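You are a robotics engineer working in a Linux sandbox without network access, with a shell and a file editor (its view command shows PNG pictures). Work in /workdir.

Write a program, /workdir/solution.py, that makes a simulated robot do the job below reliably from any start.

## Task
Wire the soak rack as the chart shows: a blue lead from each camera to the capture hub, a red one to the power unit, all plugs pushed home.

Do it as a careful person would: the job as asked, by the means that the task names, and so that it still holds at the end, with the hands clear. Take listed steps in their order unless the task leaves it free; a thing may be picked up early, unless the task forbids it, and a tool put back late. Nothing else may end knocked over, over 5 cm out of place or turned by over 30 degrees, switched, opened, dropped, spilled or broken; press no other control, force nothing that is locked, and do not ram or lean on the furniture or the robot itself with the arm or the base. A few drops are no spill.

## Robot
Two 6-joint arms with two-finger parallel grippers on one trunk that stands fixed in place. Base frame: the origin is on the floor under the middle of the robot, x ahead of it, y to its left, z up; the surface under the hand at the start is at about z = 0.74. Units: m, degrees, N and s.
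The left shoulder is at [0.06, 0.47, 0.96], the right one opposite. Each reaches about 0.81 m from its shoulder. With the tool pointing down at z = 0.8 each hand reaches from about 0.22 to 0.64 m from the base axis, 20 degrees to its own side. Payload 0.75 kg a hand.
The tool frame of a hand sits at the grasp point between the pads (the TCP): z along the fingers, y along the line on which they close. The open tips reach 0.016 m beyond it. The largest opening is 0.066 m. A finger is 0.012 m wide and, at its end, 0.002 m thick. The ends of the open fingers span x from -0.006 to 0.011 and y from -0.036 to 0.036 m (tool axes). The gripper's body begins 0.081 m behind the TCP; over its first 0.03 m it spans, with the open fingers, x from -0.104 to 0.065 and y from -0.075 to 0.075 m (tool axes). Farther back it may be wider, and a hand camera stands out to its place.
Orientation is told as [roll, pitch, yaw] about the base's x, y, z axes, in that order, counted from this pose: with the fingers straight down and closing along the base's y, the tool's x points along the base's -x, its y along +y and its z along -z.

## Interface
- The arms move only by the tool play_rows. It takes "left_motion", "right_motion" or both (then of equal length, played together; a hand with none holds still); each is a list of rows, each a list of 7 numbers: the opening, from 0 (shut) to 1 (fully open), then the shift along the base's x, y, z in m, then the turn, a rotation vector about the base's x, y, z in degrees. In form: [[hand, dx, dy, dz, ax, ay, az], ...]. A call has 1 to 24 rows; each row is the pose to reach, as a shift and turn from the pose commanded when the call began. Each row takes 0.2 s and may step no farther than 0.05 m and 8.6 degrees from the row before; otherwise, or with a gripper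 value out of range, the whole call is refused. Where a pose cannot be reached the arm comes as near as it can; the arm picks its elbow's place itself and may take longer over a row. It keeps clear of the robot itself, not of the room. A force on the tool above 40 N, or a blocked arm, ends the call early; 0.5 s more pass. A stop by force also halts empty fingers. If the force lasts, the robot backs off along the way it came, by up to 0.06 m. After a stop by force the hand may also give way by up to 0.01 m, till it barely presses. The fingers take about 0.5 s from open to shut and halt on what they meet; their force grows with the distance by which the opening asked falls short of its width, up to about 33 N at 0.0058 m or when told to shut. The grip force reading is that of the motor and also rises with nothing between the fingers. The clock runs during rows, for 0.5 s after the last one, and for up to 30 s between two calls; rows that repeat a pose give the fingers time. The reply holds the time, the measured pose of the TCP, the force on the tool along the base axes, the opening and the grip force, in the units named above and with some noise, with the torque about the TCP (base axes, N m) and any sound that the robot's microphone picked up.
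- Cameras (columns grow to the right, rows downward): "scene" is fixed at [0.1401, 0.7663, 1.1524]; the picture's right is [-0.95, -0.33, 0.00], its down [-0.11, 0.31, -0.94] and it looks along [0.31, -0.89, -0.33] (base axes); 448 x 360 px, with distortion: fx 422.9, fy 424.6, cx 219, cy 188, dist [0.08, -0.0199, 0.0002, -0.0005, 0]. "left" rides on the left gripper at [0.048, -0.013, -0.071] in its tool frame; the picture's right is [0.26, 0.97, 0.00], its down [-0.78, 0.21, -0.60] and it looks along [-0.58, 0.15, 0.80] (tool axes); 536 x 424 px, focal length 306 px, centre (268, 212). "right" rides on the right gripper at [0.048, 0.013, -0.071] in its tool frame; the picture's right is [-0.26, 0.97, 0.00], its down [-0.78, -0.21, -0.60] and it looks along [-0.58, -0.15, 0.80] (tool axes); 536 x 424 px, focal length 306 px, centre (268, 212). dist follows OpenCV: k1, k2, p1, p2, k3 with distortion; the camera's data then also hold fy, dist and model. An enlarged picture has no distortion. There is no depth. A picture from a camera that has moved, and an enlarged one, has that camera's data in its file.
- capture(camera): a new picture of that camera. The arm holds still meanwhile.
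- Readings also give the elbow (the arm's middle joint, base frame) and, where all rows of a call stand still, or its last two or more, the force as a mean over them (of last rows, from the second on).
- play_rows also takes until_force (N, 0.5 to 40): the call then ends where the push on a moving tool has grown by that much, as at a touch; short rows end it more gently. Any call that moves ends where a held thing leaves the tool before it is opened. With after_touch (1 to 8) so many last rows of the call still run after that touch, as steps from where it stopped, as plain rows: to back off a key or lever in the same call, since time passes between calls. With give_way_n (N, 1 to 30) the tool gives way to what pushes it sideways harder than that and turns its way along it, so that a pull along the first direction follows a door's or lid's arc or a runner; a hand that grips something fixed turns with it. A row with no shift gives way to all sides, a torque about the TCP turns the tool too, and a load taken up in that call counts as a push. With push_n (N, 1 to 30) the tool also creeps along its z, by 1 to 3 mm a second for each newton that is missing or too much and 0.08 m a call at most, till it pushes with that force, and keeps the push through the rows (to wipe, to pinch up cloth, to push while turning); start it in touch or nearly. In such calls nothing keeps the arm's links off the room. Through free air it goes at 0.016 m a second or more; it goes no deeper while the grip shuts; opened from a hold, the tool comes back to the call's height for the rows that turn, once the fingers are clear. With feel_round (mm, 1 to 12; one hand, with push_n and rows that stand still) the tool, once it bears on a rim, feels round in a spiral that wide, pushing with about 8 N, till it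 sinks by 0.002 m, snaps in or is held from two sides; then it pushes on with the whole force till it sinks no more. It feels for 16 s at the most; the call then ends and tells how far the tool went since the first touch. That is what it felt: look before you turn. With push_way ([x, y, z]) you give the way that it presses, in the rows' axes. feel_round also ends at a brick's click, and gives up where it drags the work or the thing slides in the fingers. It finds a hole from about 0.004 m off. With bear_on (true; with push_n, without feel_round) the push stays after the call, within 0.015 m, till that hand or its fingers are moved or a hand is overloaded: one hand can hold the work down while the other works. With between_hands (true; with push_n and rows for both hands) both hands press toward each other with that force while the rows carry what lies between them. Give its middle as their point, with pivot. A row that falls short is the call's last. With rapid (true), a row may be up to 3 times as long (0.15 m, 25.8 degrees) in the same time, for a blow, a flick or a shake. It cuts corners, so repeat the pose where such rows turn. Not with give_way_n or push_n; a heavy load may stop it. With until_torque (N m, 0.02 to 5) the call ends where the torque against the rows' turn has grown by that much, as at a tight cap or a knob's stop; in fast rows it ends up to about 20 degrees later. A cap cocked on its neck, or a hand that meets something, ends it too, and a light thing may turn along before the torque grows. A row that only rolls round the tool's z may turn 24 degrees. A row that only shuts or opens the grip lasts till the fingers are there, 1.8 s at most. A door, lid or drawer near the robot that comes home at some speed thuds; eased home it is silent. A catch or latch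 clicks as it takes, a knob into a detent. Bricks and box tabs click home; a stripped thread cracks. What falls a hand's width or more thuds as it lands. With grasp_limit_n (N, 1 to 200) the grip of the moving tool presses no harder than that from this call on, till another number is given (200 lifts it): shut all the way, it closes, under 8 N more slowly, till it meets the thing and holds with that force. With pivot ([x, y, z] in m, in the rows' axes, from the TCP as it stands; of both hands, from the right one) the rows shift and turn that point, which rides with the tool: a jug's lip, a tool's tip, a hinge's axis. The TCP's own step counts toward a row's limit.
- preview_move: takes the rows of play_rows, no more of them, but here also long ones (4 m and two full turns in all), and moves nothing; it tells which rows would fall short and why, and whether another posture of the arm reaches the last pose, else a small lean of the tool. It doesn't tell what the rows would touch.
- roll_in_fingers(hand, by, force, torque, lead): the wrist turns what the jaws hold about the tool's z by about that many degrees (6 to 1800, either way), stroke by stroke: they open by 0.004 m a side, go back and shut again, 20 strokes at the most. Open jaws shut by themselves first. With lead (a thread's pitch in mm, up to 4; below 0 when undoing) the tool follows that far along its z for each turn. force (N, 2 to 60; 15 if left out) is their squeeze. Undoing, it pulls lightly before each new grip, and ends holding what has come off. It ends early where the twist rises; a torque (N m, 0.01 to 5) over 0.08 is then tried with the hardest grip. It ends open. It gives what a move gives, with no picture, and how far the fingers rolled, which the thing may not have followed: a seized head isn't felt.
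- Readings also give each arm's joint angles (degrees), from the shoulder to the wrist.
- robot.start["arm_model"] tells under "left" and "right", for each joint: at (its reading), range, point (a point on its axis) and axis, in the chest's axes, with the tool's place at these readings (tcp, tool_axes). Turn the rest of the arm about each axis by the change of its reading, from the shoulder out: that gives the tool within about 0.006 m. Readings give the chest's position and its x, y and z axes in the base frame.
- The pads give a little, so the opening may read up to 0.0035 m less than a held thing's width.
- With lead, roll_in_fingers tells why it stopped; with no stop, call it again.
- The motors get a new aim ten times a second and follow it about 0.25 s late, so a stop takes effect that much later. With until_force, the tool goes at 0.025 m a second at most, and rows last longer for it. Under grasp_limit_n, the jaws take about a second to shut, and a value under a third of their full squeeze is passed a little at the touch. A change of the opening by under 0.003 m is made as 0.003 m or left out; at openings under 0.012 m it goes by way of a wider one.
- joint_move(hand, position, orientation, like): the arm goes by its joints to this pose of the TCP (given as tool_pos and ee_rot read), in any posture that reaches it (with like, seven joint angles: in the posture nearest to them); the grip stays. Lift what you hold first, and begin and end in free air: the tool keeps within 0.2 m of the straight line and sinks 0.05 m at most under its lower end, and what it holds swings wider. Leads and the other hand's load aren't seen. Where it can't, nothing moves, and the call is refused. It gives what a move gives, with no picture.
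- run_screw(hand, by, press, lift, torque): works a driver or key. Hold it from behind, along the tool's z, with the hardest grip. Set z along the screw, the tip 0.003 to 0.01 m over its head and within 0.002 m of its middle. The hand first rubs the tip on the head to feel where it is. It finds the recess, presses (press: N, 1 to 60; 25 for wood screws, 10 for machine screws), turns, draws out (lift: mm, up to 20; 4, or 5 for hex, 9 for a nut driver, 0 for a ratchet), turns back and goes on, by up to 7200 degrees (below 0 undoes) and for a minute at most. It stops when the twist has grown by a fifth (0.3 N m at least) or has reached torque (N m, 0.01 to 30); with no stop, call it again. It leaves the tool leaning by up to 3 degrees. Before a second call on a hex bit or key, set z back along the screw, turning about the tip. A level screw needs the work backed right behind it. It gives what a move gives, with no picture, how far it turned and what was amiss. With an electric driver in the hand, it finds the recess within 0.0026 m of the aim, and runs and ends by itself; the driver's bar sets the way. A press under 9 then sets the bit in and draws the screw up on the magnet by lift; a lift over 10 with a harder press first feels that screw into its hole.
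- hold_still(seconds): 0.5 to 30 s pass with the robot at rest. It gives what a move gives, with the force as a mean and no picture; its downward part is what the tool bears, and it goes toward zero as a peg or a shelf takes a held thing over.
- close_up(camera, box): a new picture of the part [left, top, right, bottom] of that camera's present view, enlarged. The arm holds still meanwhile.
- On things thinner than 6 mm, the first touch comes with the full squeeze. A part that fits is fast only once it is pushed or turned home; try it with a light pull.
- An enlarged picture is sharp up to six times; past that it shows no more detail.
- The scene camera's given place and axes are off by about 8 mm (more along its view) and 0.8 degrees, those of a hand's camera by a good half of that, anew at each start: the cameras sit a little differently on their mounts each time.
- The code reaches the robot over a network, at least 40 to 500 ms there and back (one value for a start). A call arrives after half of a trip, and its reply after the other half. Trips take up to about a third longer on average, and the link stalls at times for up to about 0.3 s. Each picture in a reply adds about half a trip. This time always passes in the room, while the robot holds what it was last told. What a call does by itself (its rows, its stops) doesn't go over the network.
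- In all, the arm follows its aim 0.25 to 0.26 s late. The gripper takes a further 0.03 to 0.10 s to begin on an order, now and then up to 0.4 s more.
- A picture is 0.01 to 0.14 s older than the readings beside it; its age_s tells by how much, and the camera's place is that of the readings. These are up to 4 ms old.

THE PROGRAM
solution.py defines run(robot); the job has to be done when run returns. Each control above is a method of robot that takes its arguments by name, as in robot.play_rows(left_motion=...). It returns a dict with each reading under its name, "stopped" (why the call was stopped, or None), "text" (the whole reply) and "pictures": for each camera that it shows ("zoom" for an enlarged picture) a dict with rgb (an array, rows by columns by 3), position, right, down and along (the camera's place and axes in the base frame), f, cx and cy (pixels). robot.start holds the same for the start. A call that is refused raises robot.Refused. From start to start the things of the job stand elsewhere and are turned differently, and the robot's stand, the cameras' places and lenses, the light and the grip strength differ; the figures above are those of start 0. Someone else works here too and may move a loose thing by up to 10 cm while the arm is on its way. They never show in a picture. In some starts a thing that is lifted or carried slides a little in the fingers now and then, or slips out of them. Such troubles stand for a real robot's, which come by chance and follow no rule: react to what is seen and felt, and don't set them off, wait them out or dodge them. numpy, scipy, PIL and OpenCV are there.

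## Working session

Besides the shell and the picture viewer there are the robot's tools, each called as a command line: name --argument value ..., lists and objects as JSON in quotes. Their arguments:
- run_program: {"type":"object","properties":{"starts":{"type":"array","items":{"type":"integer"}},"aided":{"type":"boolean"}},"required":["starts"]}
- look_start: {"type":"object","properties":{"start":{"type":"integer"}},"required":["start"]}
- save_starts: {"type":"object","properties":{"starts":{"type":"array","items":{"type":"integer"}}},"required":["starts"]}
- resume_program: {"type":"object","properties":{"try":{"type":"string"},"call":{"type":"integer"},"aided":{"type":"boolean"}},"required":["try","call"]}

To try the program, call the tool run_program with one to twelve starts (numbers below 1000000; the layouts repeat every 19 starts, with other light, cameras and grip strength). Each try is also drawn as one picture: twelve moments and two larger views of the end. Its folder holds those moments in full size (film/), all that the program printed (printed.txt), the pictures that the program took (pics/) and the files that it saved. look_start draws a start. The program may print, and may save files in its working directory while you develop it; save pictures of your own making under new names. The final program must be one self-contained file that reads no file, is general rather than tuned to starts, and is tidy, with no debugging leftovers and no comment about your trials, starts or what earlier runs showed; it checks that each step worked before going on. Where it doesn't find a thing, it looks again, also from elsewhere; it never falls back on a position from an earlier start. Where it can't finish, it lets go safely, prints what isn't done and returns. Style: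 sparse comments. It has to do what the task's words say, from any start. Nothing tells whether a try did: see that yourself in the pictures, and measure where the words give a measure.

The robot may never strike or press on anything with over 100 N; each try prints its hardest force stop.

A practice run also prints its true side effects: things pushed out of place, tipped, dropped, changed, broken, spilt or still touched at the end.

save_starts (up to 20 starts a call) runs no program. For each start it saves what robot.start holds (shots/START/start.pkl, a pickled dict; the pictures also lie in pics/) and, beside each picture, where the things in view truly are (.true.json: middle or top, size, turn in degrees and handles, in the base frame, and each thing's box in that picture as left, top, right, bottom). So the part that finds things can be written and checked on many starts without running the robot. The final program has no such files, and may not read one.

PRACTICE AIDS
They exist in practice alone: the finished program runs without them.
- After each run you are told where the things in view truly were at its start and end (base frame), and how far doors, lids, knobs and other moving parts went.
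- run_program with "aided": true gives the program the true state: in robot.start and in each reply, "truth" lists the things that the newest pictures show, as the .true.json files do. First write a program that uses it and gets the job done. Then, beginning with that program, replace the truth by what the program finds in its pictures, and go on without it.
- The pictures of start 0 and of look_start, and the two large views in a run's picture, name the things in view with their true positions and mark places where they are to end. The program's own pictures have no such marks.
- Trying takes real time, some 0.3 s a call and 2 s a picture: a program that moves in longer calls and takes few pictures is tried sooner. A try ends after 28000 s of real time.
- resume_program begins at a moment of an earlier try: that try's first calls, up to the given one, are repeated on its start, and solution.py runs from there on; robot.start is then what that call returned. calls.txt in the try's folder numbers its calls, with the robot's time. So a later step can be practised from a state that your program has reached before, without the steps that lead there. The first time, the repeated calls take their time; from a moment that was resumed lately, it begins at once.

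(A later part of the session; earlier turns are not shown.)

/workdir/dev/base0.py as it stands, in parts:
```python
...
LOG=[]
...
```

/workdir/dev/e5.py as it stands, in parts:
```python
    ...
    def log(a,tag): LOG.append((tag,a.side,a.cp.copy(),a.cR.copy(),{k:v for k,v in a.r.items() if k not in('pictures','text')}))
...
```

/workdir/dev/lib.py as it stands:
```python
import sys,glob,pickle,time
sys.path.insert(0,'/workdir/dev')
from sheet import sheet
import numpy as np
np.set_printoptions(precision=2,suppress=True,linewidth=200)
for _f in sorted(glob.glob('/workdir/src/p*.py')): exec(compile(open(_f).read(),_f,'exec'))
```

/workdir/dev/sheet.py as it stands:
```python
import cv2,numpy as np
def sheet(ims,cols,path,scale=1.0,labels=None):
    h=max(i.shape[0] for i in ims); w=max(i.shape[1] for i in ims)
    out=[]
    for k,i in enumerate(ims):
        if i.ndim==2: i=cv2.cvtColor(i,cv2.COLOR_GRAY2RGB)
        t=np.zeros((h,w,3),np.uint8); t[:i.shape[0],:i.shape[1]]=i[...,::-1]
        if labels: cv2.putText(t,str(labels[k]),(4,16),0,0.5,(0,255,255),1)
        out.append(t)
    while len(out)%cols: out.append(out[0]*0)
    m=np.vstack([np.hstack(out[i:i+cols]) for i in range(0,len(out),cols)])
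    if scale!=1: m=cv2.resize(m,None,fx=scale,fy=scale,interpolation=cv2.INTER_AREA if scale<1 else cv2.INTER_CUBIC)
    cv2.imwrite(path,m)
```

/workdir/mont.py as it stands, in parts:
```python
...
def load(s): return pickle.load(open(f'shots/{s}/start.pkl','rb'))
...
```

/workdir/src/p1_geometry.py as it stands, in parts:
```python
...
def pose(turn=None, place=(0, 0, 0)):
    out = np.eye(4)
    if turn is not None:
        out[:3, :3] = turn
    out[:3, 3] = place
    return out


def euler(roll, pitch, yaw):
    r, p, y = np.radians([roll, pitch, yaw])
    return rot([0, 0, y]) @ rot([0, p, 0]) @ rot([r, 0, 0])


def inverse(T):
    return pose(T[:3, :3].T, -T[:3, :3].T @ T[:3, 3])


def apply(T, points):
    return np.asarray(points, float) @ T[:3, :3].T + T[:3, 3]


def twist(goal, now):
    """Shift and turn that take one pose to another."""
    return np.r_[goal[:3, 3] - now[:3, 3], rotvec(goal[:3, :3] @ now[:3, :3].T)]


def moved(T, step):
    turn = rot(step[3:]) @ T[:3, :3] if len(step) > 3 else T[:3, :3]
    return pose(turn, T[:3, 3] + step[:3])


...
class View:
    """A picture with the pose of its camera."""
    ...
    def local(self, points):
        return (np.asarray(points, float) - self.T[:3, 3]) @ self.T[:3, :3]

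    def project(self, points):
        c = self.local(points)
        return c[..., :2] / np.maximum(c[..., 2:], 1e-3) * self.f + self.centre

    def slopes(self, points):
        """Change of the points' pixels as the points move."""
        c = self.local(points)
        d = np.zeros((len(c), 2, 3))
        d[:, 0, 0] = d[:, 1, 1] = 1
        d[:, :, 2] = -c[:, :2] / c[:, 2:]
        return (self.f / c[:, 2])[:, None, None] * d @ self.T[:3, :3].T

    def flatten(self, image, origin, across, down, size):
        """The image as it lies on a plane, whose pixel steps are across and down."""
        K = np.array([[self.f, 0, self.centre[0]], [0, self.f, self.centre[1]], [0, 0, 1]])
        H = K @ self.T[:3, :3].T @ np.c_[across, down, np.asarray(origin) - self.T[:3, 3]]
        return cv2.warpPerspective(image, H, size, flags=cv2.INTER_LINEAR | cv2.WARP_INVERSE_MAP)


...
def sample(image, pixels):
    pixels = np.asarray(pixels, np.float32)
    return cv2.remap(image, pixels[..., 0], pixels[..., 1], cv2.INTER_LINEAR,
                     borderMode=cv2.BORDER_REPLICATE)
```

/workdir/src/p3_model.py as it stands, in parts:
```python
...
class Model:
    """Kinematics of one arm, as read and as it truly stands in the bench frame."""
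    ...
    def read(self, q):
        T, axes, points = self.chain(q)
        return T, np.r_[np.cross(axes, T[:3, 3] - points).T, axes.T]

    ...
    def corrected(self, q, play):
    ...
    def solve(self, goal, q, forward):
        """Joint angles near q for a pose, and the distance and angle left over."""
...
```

View /workdir/v/a.png

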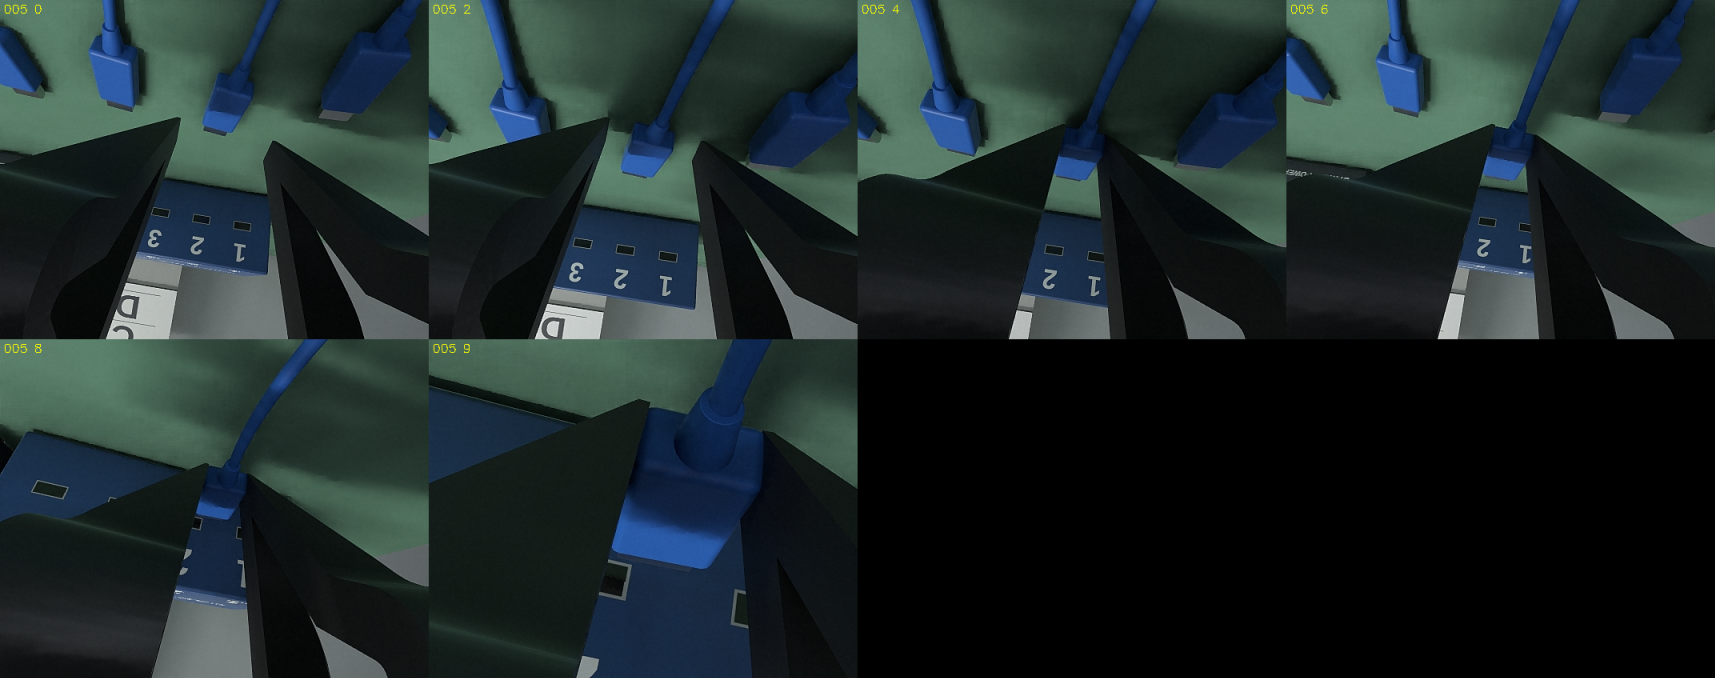

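```bash
cd /workdir; cat > src/p4_plugs.py <<'E'
# Plugs. A plug's frame sits where the metal leaves the body, with x along the metal.

SIZES = {"blue": dict(length=0.028, width=0.016, height=0.010, edge=0.0015, neck=0.010,
                      thick=0.0033, thin=0.0024),
         "red": dict(length=0.028, width=0.012, height=0.012, edge=0.0008, neck=0.010,
                     thick=0.0033, thin=0.0024)}
METAL = 0.010


def plug_parts(colour, length, width, height, edge, neck, thick, thin):
    """Points on the convex parts of a plug: body, strain relief, start of the cable."""
    a = np.radians(np.arange(0, 360, 10))
    quarter = np.radians(np.arange(0, 91, 15))

    def ring(x, radius):
        return np.c_[np.full(len(a), x), radius * np.cos(a), radius * np.sin(a)]

    rims = [(x, edge * np.cos(b)) for b in quarter
            for x in (edge * (np.sin(b) - 1), edge * (1 - np.sin(b)) - length)]
    if colour == "red":
        body = np.vstack([ring(x, width / 2 - edge + r) for x, r in rims])
    else:
        out = np.sign(ring(0, 1) + 1e-9) * [0, width / 2 - edge, height / 2 - edge]
        body = np.vstack([ring(x, r) + out for x, r in rims])
    end = -length - neck
    return (body, np.vstack([ring(-length, thick), ring(end, thin)]),
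            np.vstack([ring(end, 0.0026), ring(end - 0.02, 0.004)]))


PARTS = {colour: plug_parts(colour, **size) for colour, size in SIZES.items()}


def tint(rgb, colour):
    """Positive on things of that colour, near zero on grey ones, negative on the mat."""
    image = cv2.GaussianBlur(rgb.astype(np.float32), (0, 0), 0.7)
    own, green = image[..., 2 if colour == "blue" else 0], image[..., 1]
    return (own - green) / (own + green + 6)


def outline(view, colour, T):
    """Points along a plug's outline in a view, with their outward directions in the picture."""
    hulls = []
    for part in PARTS[colour]:
        points = apply(T, part)
        px = view.project(points).astype(np.float32)
        order = cv2.convexHull(px, returnPoints=False).ravel()
        hulls.append((points[order], px[order]))
    spacing = view.f * 0.0008 / max(0.03, view.local(T[:3, 3])[2])
    found = []
    for k, (points, px) in enumerate(hulls[:2]):
        sides = np.roll(px, -1, 0) - px
        ends = np.r_[0, np.cumsum(norm(sides, axis=1))]
        at = np.arange(0, ends[-1], max(spacing, 1.5))
        i = np.searchsorted(ends, at, "right") - 1
        share = ((at - ends[i]) / np.diff(ends)[i])[:, None]
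        keep = np.ones(len(at), bool)
        for _, other in hulls[:k] + hulls[k + 1:]:
            keep &= [cv2.pointPolygonTest(other, p.tolist(), True) < -spacing * 0.7
                     for p in px[i] + share * sides[i]]
        normals = sides[i] @ [[0, -1], [1, 0]] / np.diff(ends)[i, None]
        found.append(np.c_[points[i] + share * (np.roll(points, -1, 0) - points)[i], normals][keep])
    found = np.vstack(found)
    return found[:, :3], found[:, 3:]


def find_edges(image, px, normals, reach):
    """Distance from each point to the nearest change from a plug's tint to the mat's."""
    steps = np.arange(-reach - 3, reach + 3.1, 0.5)
    profile = sample(image, px[:, None] + steps[:, None] * normals[:, None])
    drop = profile[:, 4:-8] - profile[:, 8:-4]
    usable = (profile[:, :-12] > 0.1) & (profile[:, 12:] < -0.035) & (drop > 0.08)
    steps = steps[6:-6]
    best = np.argmax(usable * drop / (1 + (steps / reach) ** 2), axis=1)
    rows = np.arange(len(px))
    near = np.clip(drop - 0.5 * drop[rows, best, None], 0, None)
    near *= np.abs(steps - steps[best, None]) <= 2
    return near @ steps / (near.sum(1) + 1e-9), usable[rows, best]


def fit_plug(views, colour, T, doubt, search=0.004):
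    """Fits a plug's pose to its outline. Doubt is the expected error along and about its axes.

    Returns the pose, the share of the outline that was found and the covariance of the fit.
    """
    tints = [tint(view.rgb, colour) for view in views]
    middle = pose(None, [-SIZES[colour]["length"] / 2, 0, 0])
    T = expected = T @ middle
    axes = np.kron(np.eye(2), T[:3, :3])
    prior = axes @ np.diag(np.asarray(doubt, float) ** -2) @ axes.T
    for reach in np.geomspace(search, 0.0007, 9):
        normal, right, hits = prior.copy(), prior @ twist(expected, T), []
        for view, image in zip(views, tints):
            scale = view.f / max(0.03, view.local(T[:3, 3])[2])
            points, normals = outline(view, colour, T @ inverse(middle))
            px = view.project(points)
            seen = ((px > 3) & (px < view.size - 4)).all(1)
            if not seen.any():
                continue
            points, normals, px = points[seen], normals[seen], px[seen]
            error, usable = find_edges(image, px, normals, max(2, round(reach * scale)))
            soft = max(0.7, reach * scale / 4)
            weight = usable / (1 + (error / soft) ** 2) / (4 * soft ** 2)
            slope = np.einsum("ni,nia->na", normals, view.slopes(points))
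            J = np.c_[slope, np.cross(points - T[:3, 3], slope)]
            normal += (J.T * weight) @ J
            right += (J.T * weight) @ error
            hits.extend(usable & (np.abs(error) < max(1.2, 0.0004 * scale)))
        T = moved(T, np.linalg.solve(normal, right))
    return T @ inverse(middle), float(np.mean(hits)) if hits else 0.0, np.linalg.inv(normal)
E
cat >> dev/lib.py <<'E'
def draw(v,colour,T,im=None,col=(255,255,0)):
    im=v.rgb.copy() if im is None else im
    p,n=outline(v,colour,T)
    for x,y in v.project(p):
        if 0<=x<im.shape[1]-1 and 0<=y<im.shape[0]-1: im[int(round(y)),int(round(x))]=col
    return im
def ypr(T):
    R=T[:3,:3]; return np.degrees([np.arctan2(R[2,1],R[2,2]),-np.arcsin(R[2,0]),np.arctan2(R[1,0],R[0,0])])
def fmt(T): return np.r_[T[:3,3]*1e3,ypr(T)]
E
cat > dev/t2.py <<'E'
from lib import *
from scipy.optimize import least_squares
RES=pickle.load(open('dev/t1.pkl','rb'))
SETS={'blue':[],'red':[]}
ims=[]
for (s,side),(u,V) in RES.items():
    Z=[View(p,T) for run,tag,p,T,n,t in V if run=='009' and tag=='z']
    if not Z: continue
    colour='blue' if side=='left' else 'red'
    # triangulate the centre from zoom centres
    A=np.zeros((3,3));b=np.zeros(3)
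    for v in Z:
        m=tint(v.rgb,colour)>0.12; d=cv2.distanceTransform(m.astype(np.uint8),cv2.DIST_L2,5)
        yy,xx=np.mgrid[:d.shape[0],:d.shape[1]]; d=d*np.exp(-((xx-268)**2+(yy-212)**2)/2/150**2); y,x=np.unravel_index(d.argmax(),d.shape)
        r=v.T[:3,:3]@np.r_[(np.array([x,y])-v.centre)/v.f,1]; r/=norm(r); P=np.eye(3)-np.outer(r,r); A+=P; b+=P@v.T[:3,3]
    c=np.linalg.solve(A,b); c[2]=SIZES[colour]['height']/2
    best=max((fit_plug(Z,colour,pose(euler(0,0,y),c)@pose(None,[0.014,0,0]),[.01,.01,.003,.03,.05,.3],0.006) for y in (-30,-15,0,15,30)),key=lambda r:r[1])
    print(s,side,fmt(best[0]),best[1])
    SETS[colour].append((Z,best[0]))
for colour,sets in SETS.items():
    keys=list(SIZES[colour])
    for it in range(5):
        # numeric derivative of outline distance wrt dims
        N=np.zeros((len(keys)+6*len(sets),)*2); R=np.zeros(len(N)); E=[]
        for k,(Z,T) in enumerate(sets):
            for v in Z:
                PARTS[colour]=P0=plug_parts(colour,**SIZES[colour])
                p,n=outline(v,colour,T); px=v.project(p); ok=((px>3)&(px<v.size-4)).all(1); p,n,px=p[ok],n[ok],px[ok]
                e,us=find_edges(tint(v.rgb,colour),px,n,10 if it<2 else 5)
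                loc=apply(inverse(T),p); part=(loc[:,0]<-SIZES[colour]['length']-1e-5).astype(int)
                J=np.zeros((len(p),len(N)))
                def dist(P):
                    H=[cv2.convexHull(v.project(apply(T,q)).astype(np.float32)) for q in P[:2]]
                    return np.array([cv2.pointPolygonTest(H[j],x.tolist(),True) for j,x in zip(part,px)])
                d0=dist(P0)
                for j,key in enumerate(keys):
                    S=dict(SIZES[colour]); S[key]+=5e-5; J[:,j]=(dist(plug_parts(colour,**S))-d0)/5e-5
                sl=np.einsum('ni,nia->na',n,v.slopes(p)); J[:,len(keys)+6*k:len(keys)+6*k+6]=np.c_[sl,np.cross(p-T[:3,3],sl)]
                w=us/(1+(e/(3 if it<2 else 1.5))**2); N+=(J.T*w)@J; R+=(J.T*w)@e; E.extend(e[us])
        pr=np.r_[[1e4]*len(keys),[1,1,1,1e2,1,1]*len(sets)]
        d=np.linalg.solve(N+np.diag(pr),R)
        for j,key in enumerate(keys): SIZES[colour][key]+=d[j]
        for k,(Z,T) in enumerate(sets): sets[k]=(Z,moved(T,d[len(keys)+6*k:][:6]))
        print(colour,{k:round(v*1e3,2) for k,v in SIZES[colour].items()},np.median(np.abs(E)))
    PARTS[colour]=plug_parts(colour,**SIZES[colour])
    for Z,T in sets:
        print(fmt(T))
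        for v in Z:
            r=fit_plug([v],colour,T,[.005,.005,.005,.1,.1,.1]); print('    ',fmt(r[0])-fmt(T),round(r[1],2))
    ims+=[draw(v,colour,sets[0][1]) for v in sets[0][0]]
sheet(ims,4,'v/a.png',0.9)
E
python3 dev/t2.py
```

```text
0 left [-106.78  211.13    4.58   -0.05    0.2   -10.9 ] 0.7925465838509317
0 right [-94.97 -69.14   5.84   1.73  -0.08  -2.24] 0.8925619834710744
1 left [-65.53 156.75   4.59  -0.39   0.27 -10.53] 0.7924528301886793
1 right [-99.17 -74.21   5.65  -0.51   0.31  -3.11] 0.8121546961325967
14 left [-100.68  245.35    4.3     0.57    0.35   30.83] 0.7669172932330827
14 right [-30.78 -30.55   5.91   0.13  -0.15 -18.57] 0.7647058823529411
blue {'length': np.float64(28.1), 'width': np.float64(16.16), 'height': np.float64(9.94), 'edge': np.float64(1.79), 'neck': np.float64(10.19), 'thick': np.float64(3.93), 'thin': np.float64(2.46)} 0.47553186482854926
blue {'length': np.float64(28.11), 'width': np.float64(16.16), 'height': np.float64(9.96), 'edge': np.float64(1.81), 'neck': np.float64(9.92), 'thick': np.float64(3.95), 'thin': np.float64(2.49)} 0.3151688796482385
blue {'length': np.float64(28.11), 'width': np.float64(16.16), 'height': np.float64(9.97), 'edge': np.float64(1.82), 'neck': np.float64(9.42), 'thick': np.float64(3.94), 'thin': np.float64(2.6)} 0.3172626850737821
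blue {'length': np.float64(28.11), 'width': np.float64(16.16), 'height': np.float64(9.98), 'edge': np.float64(1.82), 'neck': np.float64(9.22), 'thick': np.float64(3.92), 'thin': np.float64(2.65)} 0.30477356770021413
blue {'length': np.float64(28.11), 'width': np.float64(16.16), 'height': np.float64(9.98), 'edge': np.float64(1.82), 'neck': np.float64(8.94), 'thick': np.float64(3.91), 'thin': np.float64(2.7)} 0.2957157008553179
[-106.71  211.11    4.68    0.52    0.03  -10.98]
     [ 0.21  0.12 -0.24 -0.51 -0.16 -0.17] 0.89
     [ 0.07 -0.06 -0.23 -0.58 -0.02  0.01] 0.88
     [ 0.02  0.02 -0.2   0.2  -0.4   0.11] 0.87
     [-0.15  0.08  0.09  0.04 -0.13  0.04] 0.88
     [ 0.08  0.31 -0.66 -0.63 -0.44 -0.17] 0.89
     [-0.01  0.15  0.35  1.02 -0.3   0.07] 0.85
[-65.47 156.74   4.69   0.24   0.02 -10.57]
     [ 0.07  0.01 -0.07 -0.38 -0.35 -0.19] 0.89
     [-0.01 -0.1   0.15  0.56 -0.12  0.11] 0.88
     [ 0.01  0.08 -0.14 -0.54 -0.18  0.07] 0.87
     [-0.2   0.31  0.67  0.28  0.05  0.01] 0.88
     [ 0.18  0.31 -0.62  0.04 -0.25 -0.07] 0.89
     [-0.12  0.36  0.5   0.41 -0.19  0.12] 0.9
[-100.6   245.4     4.43    0.82   -0.21   30.86]
     [ 0.01  0.03 -0.01 -0.63  0.27 -0.05] 0.76
     [-0.07 -0.15  0.16 -1.07  0.11 -0.07] 0.88
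     [-0.01  0.03  0.48  0.52 -1.36 -0.08] 0.88
     [-0.1   0.13  0.42  0.66 -0.33  0.1 ] 0.8
     [ 0.19  0.11 -0.17 -0.64 -0.09 -0.11] 0.89
     [-0.1  -0.08 -0.08 -1.11  0.1  -0.1 ] 0.85
red {'length': np.float64(28.19), 'width': np.float64(12.07), 'height': np.float64(12.0), 'edge': np.float64(1.06), 'neck': np.float64(9.98), 'thick': np.float64(3.84), 'thin': np.float64(2.49)} 0.6066582319947663
red {'length': np.float64(28.17), 'width': np.float64(12.08), 'height': np.float64(12.0), 'edge': np.float64(1.1), 'neck': np.float64(9.89), 'thick': np.float64(3.87), 'thin': np.float64(2.49)} 0.4750563702185893
red {'length': np.float64(28.11), 'width': np.float64(12.06), 'height': np.float64(12.0), 'edge': np.float64(1.03), 'neck': np.float64(9.37), 'thick': np.float64(3.88), 'thin': np.float64(2.59)} 0.4358402445472144
red {'length': np.float64(28.07), 'width': np.float64(12.07), 'height': np.float64(12.0), 'edge': np.float64(0.99), 'neck': np.float64(8.78), 'thick': np.float64(3.87), 'thin': np.float64(2.68)} 0.40555463239037615
red {'length': np.float64(28.06), 'width': np.float64(12.06), 'height': np.float64(12.0), 'edge': np.float64(0.98), 'neck': np.float64(8.16), 'thick': np.float64(3.87), 'thin': np.float64(2.77)} 0.4015062307574195
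[-94.87 -69.14   5.79  21.93   0.05  -2.24]
     [-0.26 -0.05  0.31  0.34  0.95 -0.04] 0.98
     [ 0.13 -0.17 -0.92  1.98  0.21 -0.09] 0.97
     [-0.25 -0.16 -2.56  0.82  0.61 -0.08] 0.97
     [-0.59  1.43  1.89 -0.49 -1.4   0.91] 0.97
     [ 0.44  0.18 -0.44  0.85 -0.72 -0.29] 0.97
     [ 0.12  0.37 -0.44 -0.91  0.08  0.03] 0.97
[-99.08 -74.28   5.73   2.99  -0.21  -3.4 ]
     [-0.7   0.03  0.73 -0.78  1.63 -0.16] 0.94
     [-0.18  0.05  1.51  0.5  -2.75 -0.09] 0.96
     [ 0.06  0.04 -0.31 -0.27 -1.02  0.06] 0.96
     [-0.4   0.85  1.86  0.52 -0.62 -0.01] 0.61
     [ 0.07  0.13 -0.12 -0.14 -0.41 -0.13] 0.96
     [-0.15 -0.09  0.08 -0.38 -0.45 -0.28] 0.96
[-30.69 -30.56   5.86   1.29  -0.02 -18.54]
     [-0.58  0.13  0.5   0.14  1.44  0.13] 1.0
     [ 0.1  -0.1  -0.68  0.8   0.5  -0.11] 1.0
     [-2.78 -2.02  6.59 -0.05  0.28  0.2 ] 0.98
     [-0.52  0.85  1.31 -0.92  2.19 -0.83] 1.0
     [ 0.29  0.16 -0.39  0.01 -0.96 -0.52] 1.0
     [-0.01 -0.09  0.09  0.15 -1.49 -1.23] 0.99
```

View /workdir/v/a.png

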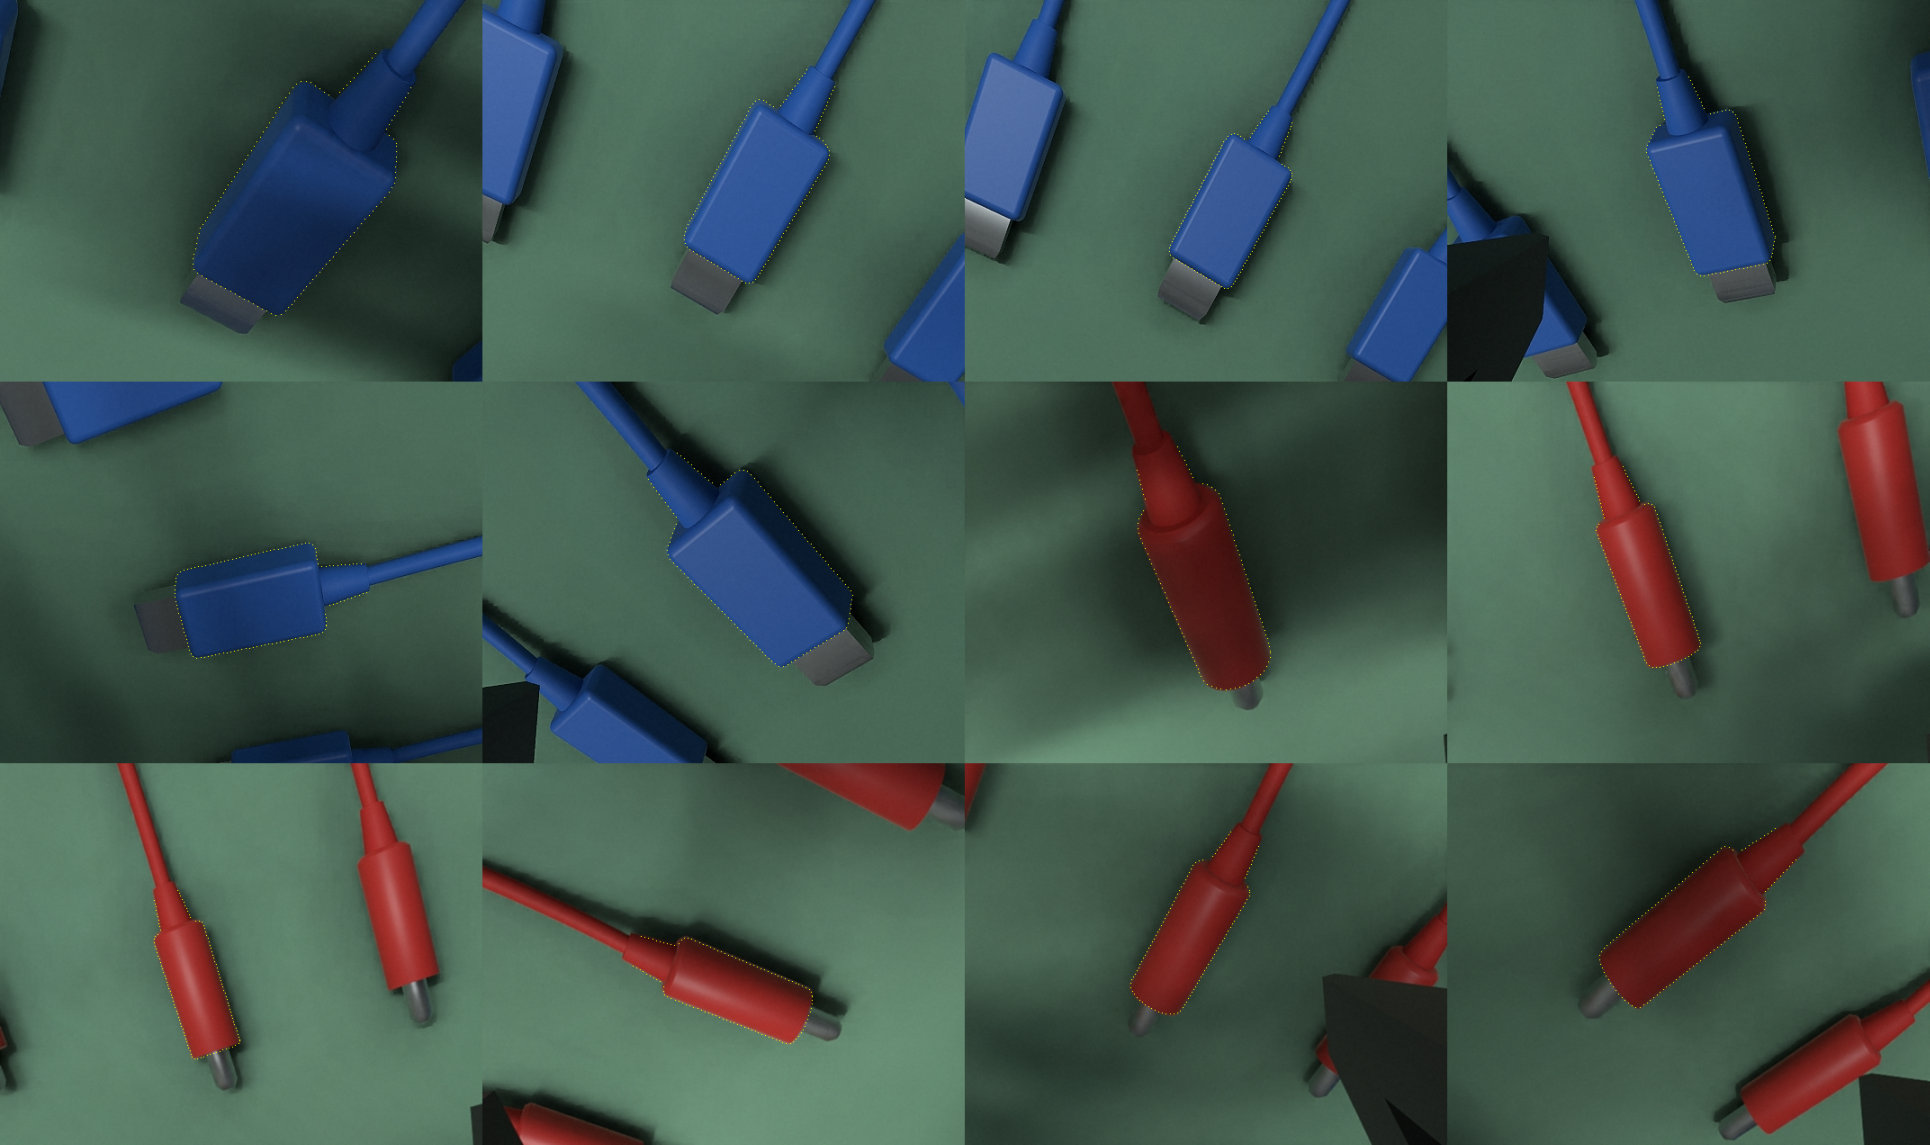

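```bash
cd /workdir; python3 - <<'E'
import re
s=open('src/p4_plugs.py').read()
a=s.index('SIZES = '); b=s.index('METAL =')
s=s[:a]+'''SIZES = {"blue": (0.0161, 0.0100, 0.0018), "red": (0.0120, 0.0120, 0.0010)}  # width, height, edge
BODY = 0.0281
NECK = 0.010
'''+s[b:]
s=s.replace('def plug_parts(colour, length, width, height, edge, neck, thick, thin):','def plug_parts(colour, width, height, edge):').replace('- length)]','- BODY)]')
s=s.replace('end = -length - neck','end = -BODY - NECK').replace('ring(-length, thick), ring(end, thin)','ring(-BODY, 0.0039), ring(end, 0.0025)').replace('**size','*size').replace('[-SIZES[colour]["length"] / 2, 0, 0]','[-BODY / 2, 0, 0]')
open('src/p4_plugs.py','w').write(s)
E
sed -i 's/^SOCKET_Z = .*/SOCKET_Z = 0.0323/' src/p2_bench.py; python3 dev/t1.py | tail -30; cat dev/fr0.py dev/fr1.py
cat > dev/t3.py <<'E'
from lib import *
RES=pickle.load(open('dev/t1.pkl','rb'))
ims=[];lab=[]
for s in (0,14):
  for side,sg in(('left',1),('right',-1)):
    u,V=RES[s,side]; L=moved(MOUNTS[side],u[6:12])
    for run,tag,p,T,n,t in V:
        if tag.startswith('f') and run=='009' and float(tag[1:])>0.06:
            o=float(tag[1:]); v=View(p,L); im=(255*(v.rgb/255.)**0.45).astype(np.uint8)
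            for k in (1,-1):
                f=v.flatten(im,[0.05,k*o/2,-0.07],[-0.0002,0,0],[0,0,0.0002],(550,480))
                for x in range(0,550,50): f[:,x]=f[:,x]//2+[60,60,0]
                for x in range(0,480,50): f[x]=f[x]//2+[60,60,0]
                f[350,:]=255; f[:,250]=255
                ims.append(f); lab.append(f'{s} {side} {k} {o}')
sheet(ims,4,'v/a.png',0.85,lab)
E
python3 dev/t3.py
```

```text
  pred rms [0.25 0.14 0.17 0.02 0.03 0.03] 
  dq [-0.08 -0.07 -0.26  0.13  0.4   4.24] mt [ 0.45 -3.65  3.78] [-0.13  0.11 -0.05] b [-534.44   57.83 -741.77] [-0.16  0.27 -0.1 ] sag [-0.16 -0.38 -0.6   0.05 -0.6 ]
bench True [-0.54 -0.   -0.74]
0 right 1.7 [19 14 14 21 23 12 10  8 11 16 17 13 14 14 11 13 14  8 12 16 14 11 11 11  6] 
  pred rms [0.19 0.21 0.19 0.05 0.03 0.03] 
  dq [-0.28 -0.25  0.43  3.61 -0.74  4.39] mt [ 1.69  3.89 -3.44] [0.19 0.1  0.06] b [-525.01   50.49 -737.29] [-0.04 -0.25 -0.97] sag [ 0.34  0.44  2.35 -0.35  0.54]
bench True [-0.54 -0.   -0.74]
1 left 1.4 [18 14 14 21 20 13 10 10 11 15 18 12  7  8  5 14 16 12 11  6  6  3] 
  pred rms [0.27 0.21 0.21 0.04 0.05 0.03] 
  dq [-0.04  0.02  0.22 -0.65  2.23  0.33] mt [ 2.9  -2.89 -8.41] [0.08 0.19 0.01] b [-526.15    7.61 -738.1 ] [ 0.17 -0.13 -0.27] sag [ 0.06  0.74  0.41 -0.55  0.08]
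bench True [-0.54 -0.   -0.74]
1 right 1.4 [17 14 15 26 20 18 10  9 13 17 19 18 12 11  9 16 20 12 12 12  9  4] 
  pred rms [0.27 0.24 0.16 0.04 0.04 0.02] 
  dq [ 0.36 -0.17 -0.17 -2.28 -0.96 -0.68] mt [-5.64 -2.65 10.95] [-0.26  0.25 -0.  ] b [-539.53   13.96 -742.9 ] [-0.06  0.05  0.3 ] sag [ 0.14 -0.23  0.23  0.1   0.23]
bench True [-0.54  0.1  -0.74]
14 left 1.4 [17 11 12 23 26 11  2 10 10 12  9 13 12 14 14 22  6  9  3  0  0  0] 
  pred rms [0.18 0.12 0.15 0.02 0.02 0.02] 
  dq [ 0.19 -0.04 -0.16 -1.79  0.33  0.32] mt [-2.26 -1.    1.59] [0.18 0.13 0.  ] b [-536.62  106.21 -741.24] [-0.07  0.15 -0.43] sag [-0.03 -0.33 -1.26  0.13 -0.39]
bench True [-0.54  0.1  -0.74]
14 right 3.2 [13 14 11 15 16  9 12  9 10 12 17 12  8  6  0 15 16 16 17 10  6  3] 
  pred rms [0.24 0.2  0.19 0.04 0.04 0.03] 
  dq [-0.4  -0.17  0.39  3.02 -2.08  1.15] mt [-4.22  2.47 -4.01] [ 0.01 -0.01 -0.  ] b [-534.63  102.11 -737.79] [ 0.03 -0.06 -0.55] sag [-0.08  0.68 -0.31 -0.41  0.08]
bench True [-0.54 -0.05 -0.74]
4 left 1.1 [25 17  9 23 19 19 12  6 13 23 17 15] 
  pred rms [0.48 0.17 0.48 0.03 0.07 0.08] 
  dq [ 0.54  0.21 -0.04 -2.33  0.31  1.28] mt [ 3.87 -4.8  -3.57] [-0.16 -0.2   0.  ] b [-531.38  -93.59 -738.46] [ 0.26 -0.16 -0.22] sag [ 0.26  0.22  2.93 -0.35 -0.07]
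bench True [-0.54 -0.1  -0.74]
4 right 2.4 [ 9  8 10 19 24 12  5 12 10 16 10 12] 
  pred rms [0.46 0.18 0.15 0.03 0.03 0.02] 
  dq [-0.15 -0.17  0.17  1.03  0.9  -2.64] mt [-0.33 -0.22  5.76] [-0.03  0.04 -0.05] b [-528.51  -92.06 -741.12] [ 0.05 -0.02 -0.13] sag [-0.1   0.18  0.73  0.49 -0.07]
from kin0 import *
np.set_printoptions(precision=2,suppress=True,linewidth=200)
I=[0,1,3,4,5,6]
for s in (0,1,14):
    st=pickle.load(open(f'shots/{s}/start.pkl','rb')); LOG=pickle.load(open(f'runs/009_start{s}/log.pkl','rb'))
    for side in('left','right'):
        m=st['arm_model'][side]; rows=[]
        for tag,sd,cp,cR,r in LOG:
            if sd!=side or tag in('view','fing'): continue
            qr=np.array(r[side+'_joint angles']); A,P,t,R=chain(m,qr); J=np.vstack([np.cross(A,t-P).T,A.T])
            p=np.array(r[side+'_tool_pos']); Rm=ori(*r[side+'_ee_rot'])
            tau=J.T@np.r_[r[side+'_ft_force'],r[side+'_torque']]
            rows.append((tag,J,np.r_[cp-p,Rot.from_matrix(cR@Rm.T).as_rotvec()],tau,qr[I],t-p))
        def f(x):
            return np.concatenate([(x[6:]*np.linalg.solve(J,e+x[:6])+tau)/[.3,.3,.2,.05,.05,.05] for tag,J,e,tau,q,_ in rows])
        o=least_squares(f,np.r_[np.zeros(6),[50]*3,[10]*3],loss='soft_l1',x_scale='jac')
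        print(s,side,'off',o.x[:3]*1e3,np.degrees(o.x[3:6]),'K',o.x[6:],'rms',np.sqrt((o.fun.reshape(-1,6)**2).mean(0)),'fk',np.abs([r[5] for r in rows]).max(0)*1e3)
        E=np.array([np.degrees(np.linalg.solve(J,e+o.x[:6])) for tag,J,e,tau,q,_ in rows]); fr=np.array([r[0] in('rnd','far') for r in rows])
        print('   e range',np.percentile(E[fr],8,axis=0),np.percentile(E[fr],92,axis=0))
        if s==0 and side=='left':
            for k in range(1,len(rows)): print(rows[k][0],E[k],rows[k][4]-rows[k-1][4])
from kin0 import *
np.set_printoptions(precision=2,suppress=True,linewidth=200)
I=[0,1,3,4,5,6]
DATA={}
for s in (0,1,14):
    st=pickle.load(open(f'shots/{s}/start.pkl','rb')); LOG=pickle.load(open(f'runs/009_start{s}/log.pkl','rb'))
    for side in('left','right'):
        m=st['arm_model'][side]; rows=[]
        R00=ori(*st[side+'_ee_rot'])
        for tag,sd,cp,cR,r in LOG:
            if sd!=side or tag in('view','fing'): continue
            qr=np.array(r[side+'_joint angles']); A,P,t,R=chain(m,qr); J=np.vstack([np.cross(A,t-P).T,A.T])
            p=np.array(r[side+'_tool_pos']); Rm=ori(*r[side+'_ee_rot'])
            cR=cR@R00.T@ori(0,0,0)
            rows.append((tag,J,np.r_[cp-p,Rot.from_matrix(cR@Rm.T).as_rotvec()],np.r_[r[side+'_ft_force'],r[side+'_torque']],qr[I]))
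        DATA[s,side]=rows
        for mode in (0,1,2):
            def f(x):
                out=[]
                for tag,J,e,F,q in rows:
                    tau=np.exp(x[3:9])*np.linalg.solve(J,e+np.r_[x[:3],0,0,0])
                    Fm=np.linalg.solve(J.T,tau)[:3] if mode==0 else np.linalg.pinv(J[:3].T)@tau if mode==1 else np.linalg.solve(J[:3,:3].T,tau[:3])
                    out.append(Fm+F[:3])
                return np.r_[np.concatenate(out),(x[3:9]-k0)/1]
            k0=np.log([43,265,227,78,37,10.4])
            o=least_squares(f,np.r_[np.zeros(3),k0],loss='soft_l1',x_scale='jac')
            print(s,side,mode,'off',o.x[:3]*1e3,'K',np.exp(o.x[3:]),'rms',np.sqrt((o.fun[:-6].reshape(-1,3)**2).mean(0)))
pickle.dump(DATA,open('dev/fr.pkl','wb'))
rows=DATA[0,'left']
for k in range(1,len(rows)): print(rows[k][0],np.degrees(np.linalg.solve(rows[k][1],rows[k][2])),rows[k][4]-rows[k-1][4],rows[k][3])
```

View /workdir/v/a.png

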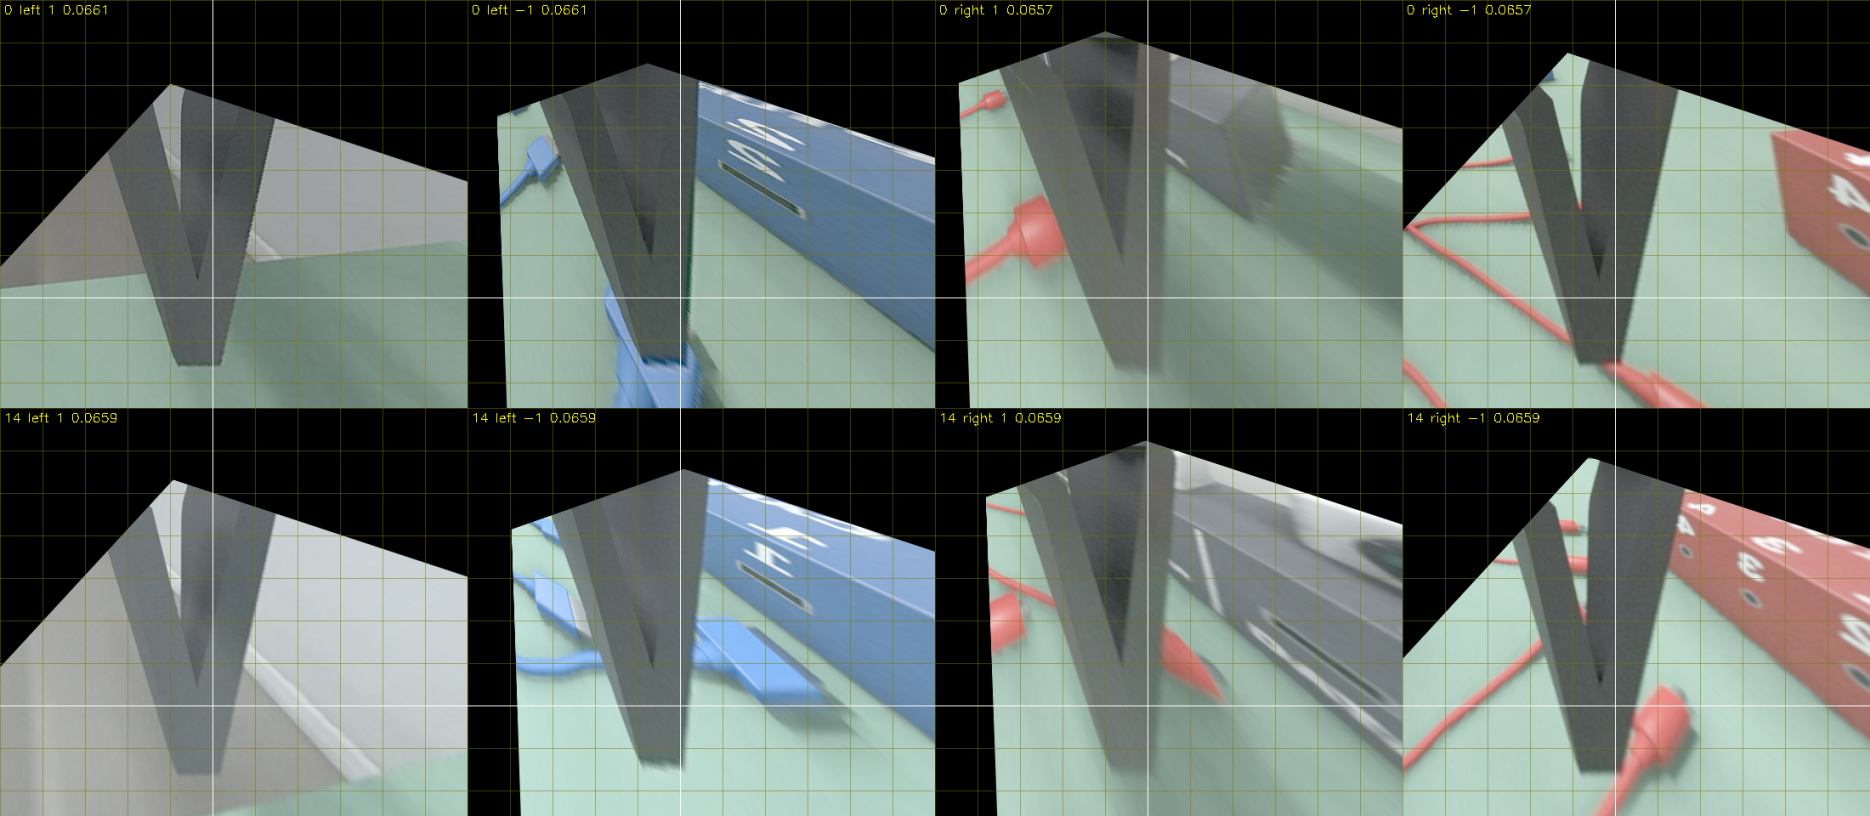

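```bash
cd /workdir; cat > dev/t4.py <<'E'
from lib import *
for s in (0,1,14):
    st=pickle.load(open(f'shots/{s}/start.pkl','rb')); LOG=pickle.load(open(f'runs/009_start{s}/log.pkl','rb'))
    for side in('left','right'):
        M=Model(st,side); R00=euler(*st[side+'_ee_rot'])@DOWN; rows=[]; last=None
        for tag,sd,cp,cR,r in LOG:
            if sd!=side: continue
            q0=np.radians(r[side+'_joint angles'])[JOINTS]
            q,_=M.solve(pose(euler(*r[side+'_ee_rot'])@DOWN,r[side+'_tool_pos']),q0,M.read)
            u,_=M.solve(pose(cR@R00.T@DOWN,cp),q,M.read)
            loads=M.corrected(q,0)[3]
            if last is not None and tag in('far','rnd','view','fing') and abs(q[4])>.25: rows.append(np.r_[np.degrees(u-q),np.degrees(q0-last),loads,np.degrees(q),tag=='rnd'])
            last=q0
        D=np.array(rows); print(s,side,len(D),'j5',D[:,19].min().round(),D[:,19].max().round(),'loads',D[:,12:15].min(0),D[:,12:15].max(0), 'start',M.corrected(M.at,0)[3])
        for j in range(6):
            m=np.abs(D[:,6+j])>0.25; d=np.sign(D[m,6+j]); A=[np.ones(m.sum()),d]
            if j in(1,2,4): l=D[m,12+[1,2,4].index(j)]; A+=[l,d*(np.abs(l)-np.abs(l).mean())]
            A=np.array(A).T; c=np.linalg.lstsq(A,D[m,j],rcond=None)[0]; print('   ',j,m.sum(),c,'rms',(A@c-D[m,j]).std().round(2))
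        if s==0 and side=='left': print(D[:,[1,7,12,2,8,13,4,10,14,21]])
E
python3 dev/t4.py
```

```text
0 left 44 j5 29.0 88.0 loads [ 5.87  2.59 -0.17] [8.41 3.33 0.17] start [ 5.52  3.25 -0.01]
    0 22 [-0.08  0.08] rms 0.1
    1 16 [ 0.92  0.73 -0.21  0.32] rms 0.33
    2 26 [ 1.23  0.36 -0.38  0.31] rms 0.36
    3 34 [-0.48  0.25] rms 0.52
    4 29 [-0.94  0.12  0.96  0.22] rms 0.25
    5 33 [0.67 0.33] rms 0.48
[[ -0.46   0.     6.08   0.37   0.6    2.77  -1.03  -1.8    0.17   1.  ]
 [ -0.48   0.     6.07   0.33   0.1    2.77  -0.55   0.     0.16   1.  ]
 [ -0.3    0.     6.07   0.47   0.1    2.76  -0.89   0.5    0.15   1.  ]
 [ -0.14   0.     6.06   0.12   0.     2.76  -0.59   0.2    0.14   1.  ]
 [ -0.78   0.     6.01   0.76   0.8    2.71  -0.78   1.     0.12   1.  ]
 [  0.33   0.2    6.06  -0.1   -1.5    2.75  -0.86   1.3    0.12   1.  ]
 [  0.41   0.     6.07  -0.07  -0.1    2.75  -1.1    0.     0.11   1.  ]
 [  0.42   0.1    6.08  -0.09  -0.1    2.76  -1.25  -0.1    0.11   1.  ]
 [ -0.44   0.     6.09   0.28   0.1    2.77  -0.91  -2.3    0.16   1.  ]
 [ -0.17   0.     6.09  -0.27   0.     2.77  -0.89   0.3    0.15   1.  ]
 [  0.     0.     6.09   0.16   0.     2.78  -1.1   -0.5    0.15   1.  ]
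 [  0.42   0.     6.1    0.09   0.     2.78  -0.61  -0.5    0.16   1.  ]
 [ -1.01  -0.1    5.99   0.27   2.3    2.68  -0.6   -0.6    0.13   1.  ]
 [ -0.76  -0.1    5.98  -0.12   0.     2.68  -0.66   0.3    0.12   1.  ]
 [ -0.22   0.     5.98  -0.71  -0.1    2.69  -0.59   0.     0.12   1.  ]
 [  0.03   0.     6.02  -0.42  -0.8    2.72  -0.8    0.2    0.14   1.  ]
 [  0.27  22.9    8.04  -0.62 -43.7    3.29  -0.53  24.8    0.13   0.  ]
 [  0.23   1.4    8.08   0.05  -0.7    3.26  -1.14   0.5    0.11   1.  ]
 [ -0.94   0.     8.08   0.67   0.4    3.25  -0.91  -0.7    0.11   1.  ]
 [ -0.34   0.     8.08  -0.55   0.     3.25  -0.5    0.     0.11   1.  ]
 [ -0.3    0.     8.08  -0.23  -0.3    3.25  -0.92   0.5    0.11   1.  ]
 [  0.24   6.4    8.41  -1.07 -10.5    3.33  -0.08   3.9    0.14   1.  ]
 [ -2.17   0.     8.36   0.89   2.6    3.27  -1.17  -1.1    0.12   1.  ]
 [ -2.07  -1.8    8.28   0.6    3.1    3.25  -0.89  -1.9    0.12   1.  ]
 [ -1.7   -0.2    8.26  -0.21   0.2    3.25  -0.08   0.     0.12   1.  ]
 [ -1.24  -0.1    8.28  -0.73  -0.6    3.26  -0.39   0.5    0.12   1.  ]
 [ -1.44   0.     8.29  -0.04   0.     3.27  -0.66  -0.3    0.13   1.  ]
 [ -1.82  -0.5    8.24   0.42   1.4    3.25  -0.93  -0.5    0.12   1.  ]
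 [ -1.45  -1.     8.2   -0.3    1.     3.25  -0.14   0.     0.12   1.  ]
 [ -1.63  -0.6    8.16  -0.06   1.     3.23  -0.33   0.1    0.11   1.  ]
 [ -1.95  -0.6    8.12   0.7    1.     3.22  -1.24  -0.1    0.11   1.  ]
 [ -1.3   -0.1    8.11  -0.55   0.1    3.22  -0.36   0.1    0.1    1.  ]
 [ -1.39   0.     8.11   0.1    0.     3.22  -0.84   0.1    0.1    1.  ]
 [ -1.7  -15.1    6.79   1.27  34.     2.72  -1.6  -23.3    0.1    0.  ]
 [ -0.17  -8.4    6.13   0.23  12.2    2.59  -0.59   1.8    0.08   0.  ]
 [  0.1    4.6    6.84  -0.1  -22.8    2.96  -0.98  30.2   -0.     0.  ]
 [ -0.25  10.8    7.57   0.26 -22.3    3.03  -0.85  23.8   -0.17   0.  ]
 [ -1.1  -19.1    6.01   0.4   41.7    2.75  -0.92 -43.6    0.12   0.  ]
 [  0.17  10.6    6.96  -0.18 -20.8    2.93  -0.82  20.    -0.02   0.  ]
 [ -0.06  -9.2    6.04   0.12  24.     2.67  -0.83 -29.4    0.15   0.  ]
 [ -0.84  -2.2    5.87  -0.28  -7.5    2.66  -0.71  32.9   -0.14   0.  ]
 [ -0.81  -0.1    5.88   0.14  -0.4    2.68  -1.2    0.5   -0.14   0.  ]
 [ -0.76   0.     5.88   0.19   0.     2.68  -1.12  -0.1   -0.14   0.  ]
 [ -0.7   -0.1    5.88   0.17  -0.1    2.68  -1.07   0.    -0.13   0.  ]]
0 right 44 j5 28.0 94.0 loads [ 5.84  2.66 -0.17] [8.2  3.29 0.17] start [ 5.21  3.29 -0.01]
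    0 22 [-0.04  0.06] rms 0.11
    1 12 [ 2.72  0.71 -0.42  0.26] rms 0.49
    2 28 [-0.54  0.41  0.01  0.44] rms 0.34
    3 32 [-0.16  0.25] rms 0.3
    4 31 [-0.56  0.29  1.89  1.1 ] rms 0.19
    5 35 [0.46 0.3 ] rms 0.36
1 left 44 j5 29.0 98.0 loads [ 5.88  2.68 -0.17] [8.4  3.32 0.17] start [ 5.6   3.28 -0.01]
    0 20 [0.12 0.07] rms 0.12
    1 16 [ 2.31  0.81 -0.38  0.3 ] rms 0.46
    2 24 [ 1.08  0.36 -0.39  0.43] rms 0.41
    3 31 [-0.95  0.27] rms 0.74
    4 27 [-0.91  0.2   1.94  0.71] rms 0.28
    5 37 [1.22 0.19] rms 0.79
1 right 44 j5 28.0 102.0 loads [ 5.88  2.68 -0.15] [8.38 3.3  0.19] start [ 5.67  3.28 -0.01]
    0 21 [0.06 0.07] rms 0.11
    1 11 [ 0.42  0.58 -0.05 -0.07] rms 0.51
    2 32 [ 0.89  0.51 -0.46  0.5 ] rms 0.32
    3 33 [-0.64  0.46] rms 0.49
    4 34 [-0.72  0.36  1.67  2.49] rms 0.26
    5 37 [0.81 0.34] rms 0.54
14 left 44 j5 29.0 92.0 loads [ 5.86  2.66 -0.16] [8.4  3.33 0.17] start [ 6.32  3.26 -0.01]
    0 23 [0.04 0.06] rms 0.12
    1 17 [ 1.22  0.78 -0.19  0.33] rms 0.36
    2 27 [ 0.82  0.3  -0.45  0.21] rms 0.29
    3 33 [-0.57  0.22] rms 0.48
    4 25 [-0.72  0.25  1.53  1.86] rms 0.23
    5 40 [0.9 0.2] rms 0.49
14 right 44 j5 28.0 106.0 loads [ 5.64  2.66 -0.14] [8.58 3.3  0.17] start [ 5.31  3.28 -0.01]
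    0 24 [-0.14 -0.03] rms 0.6
    1 11 [ 8.9   0.28 -1.22 -0.1 ] rms 1.41
    2 31 [-0.23 -0.39 -0.21  0.02] rms 1.72
    3 33 [-0.47 -0.09] rms 1.68
    4 32 [  0.98  -0.14  -8.54 -26.35] rms 1.75
    5 35 [ 0.87 -0.16] rms 1.5
```

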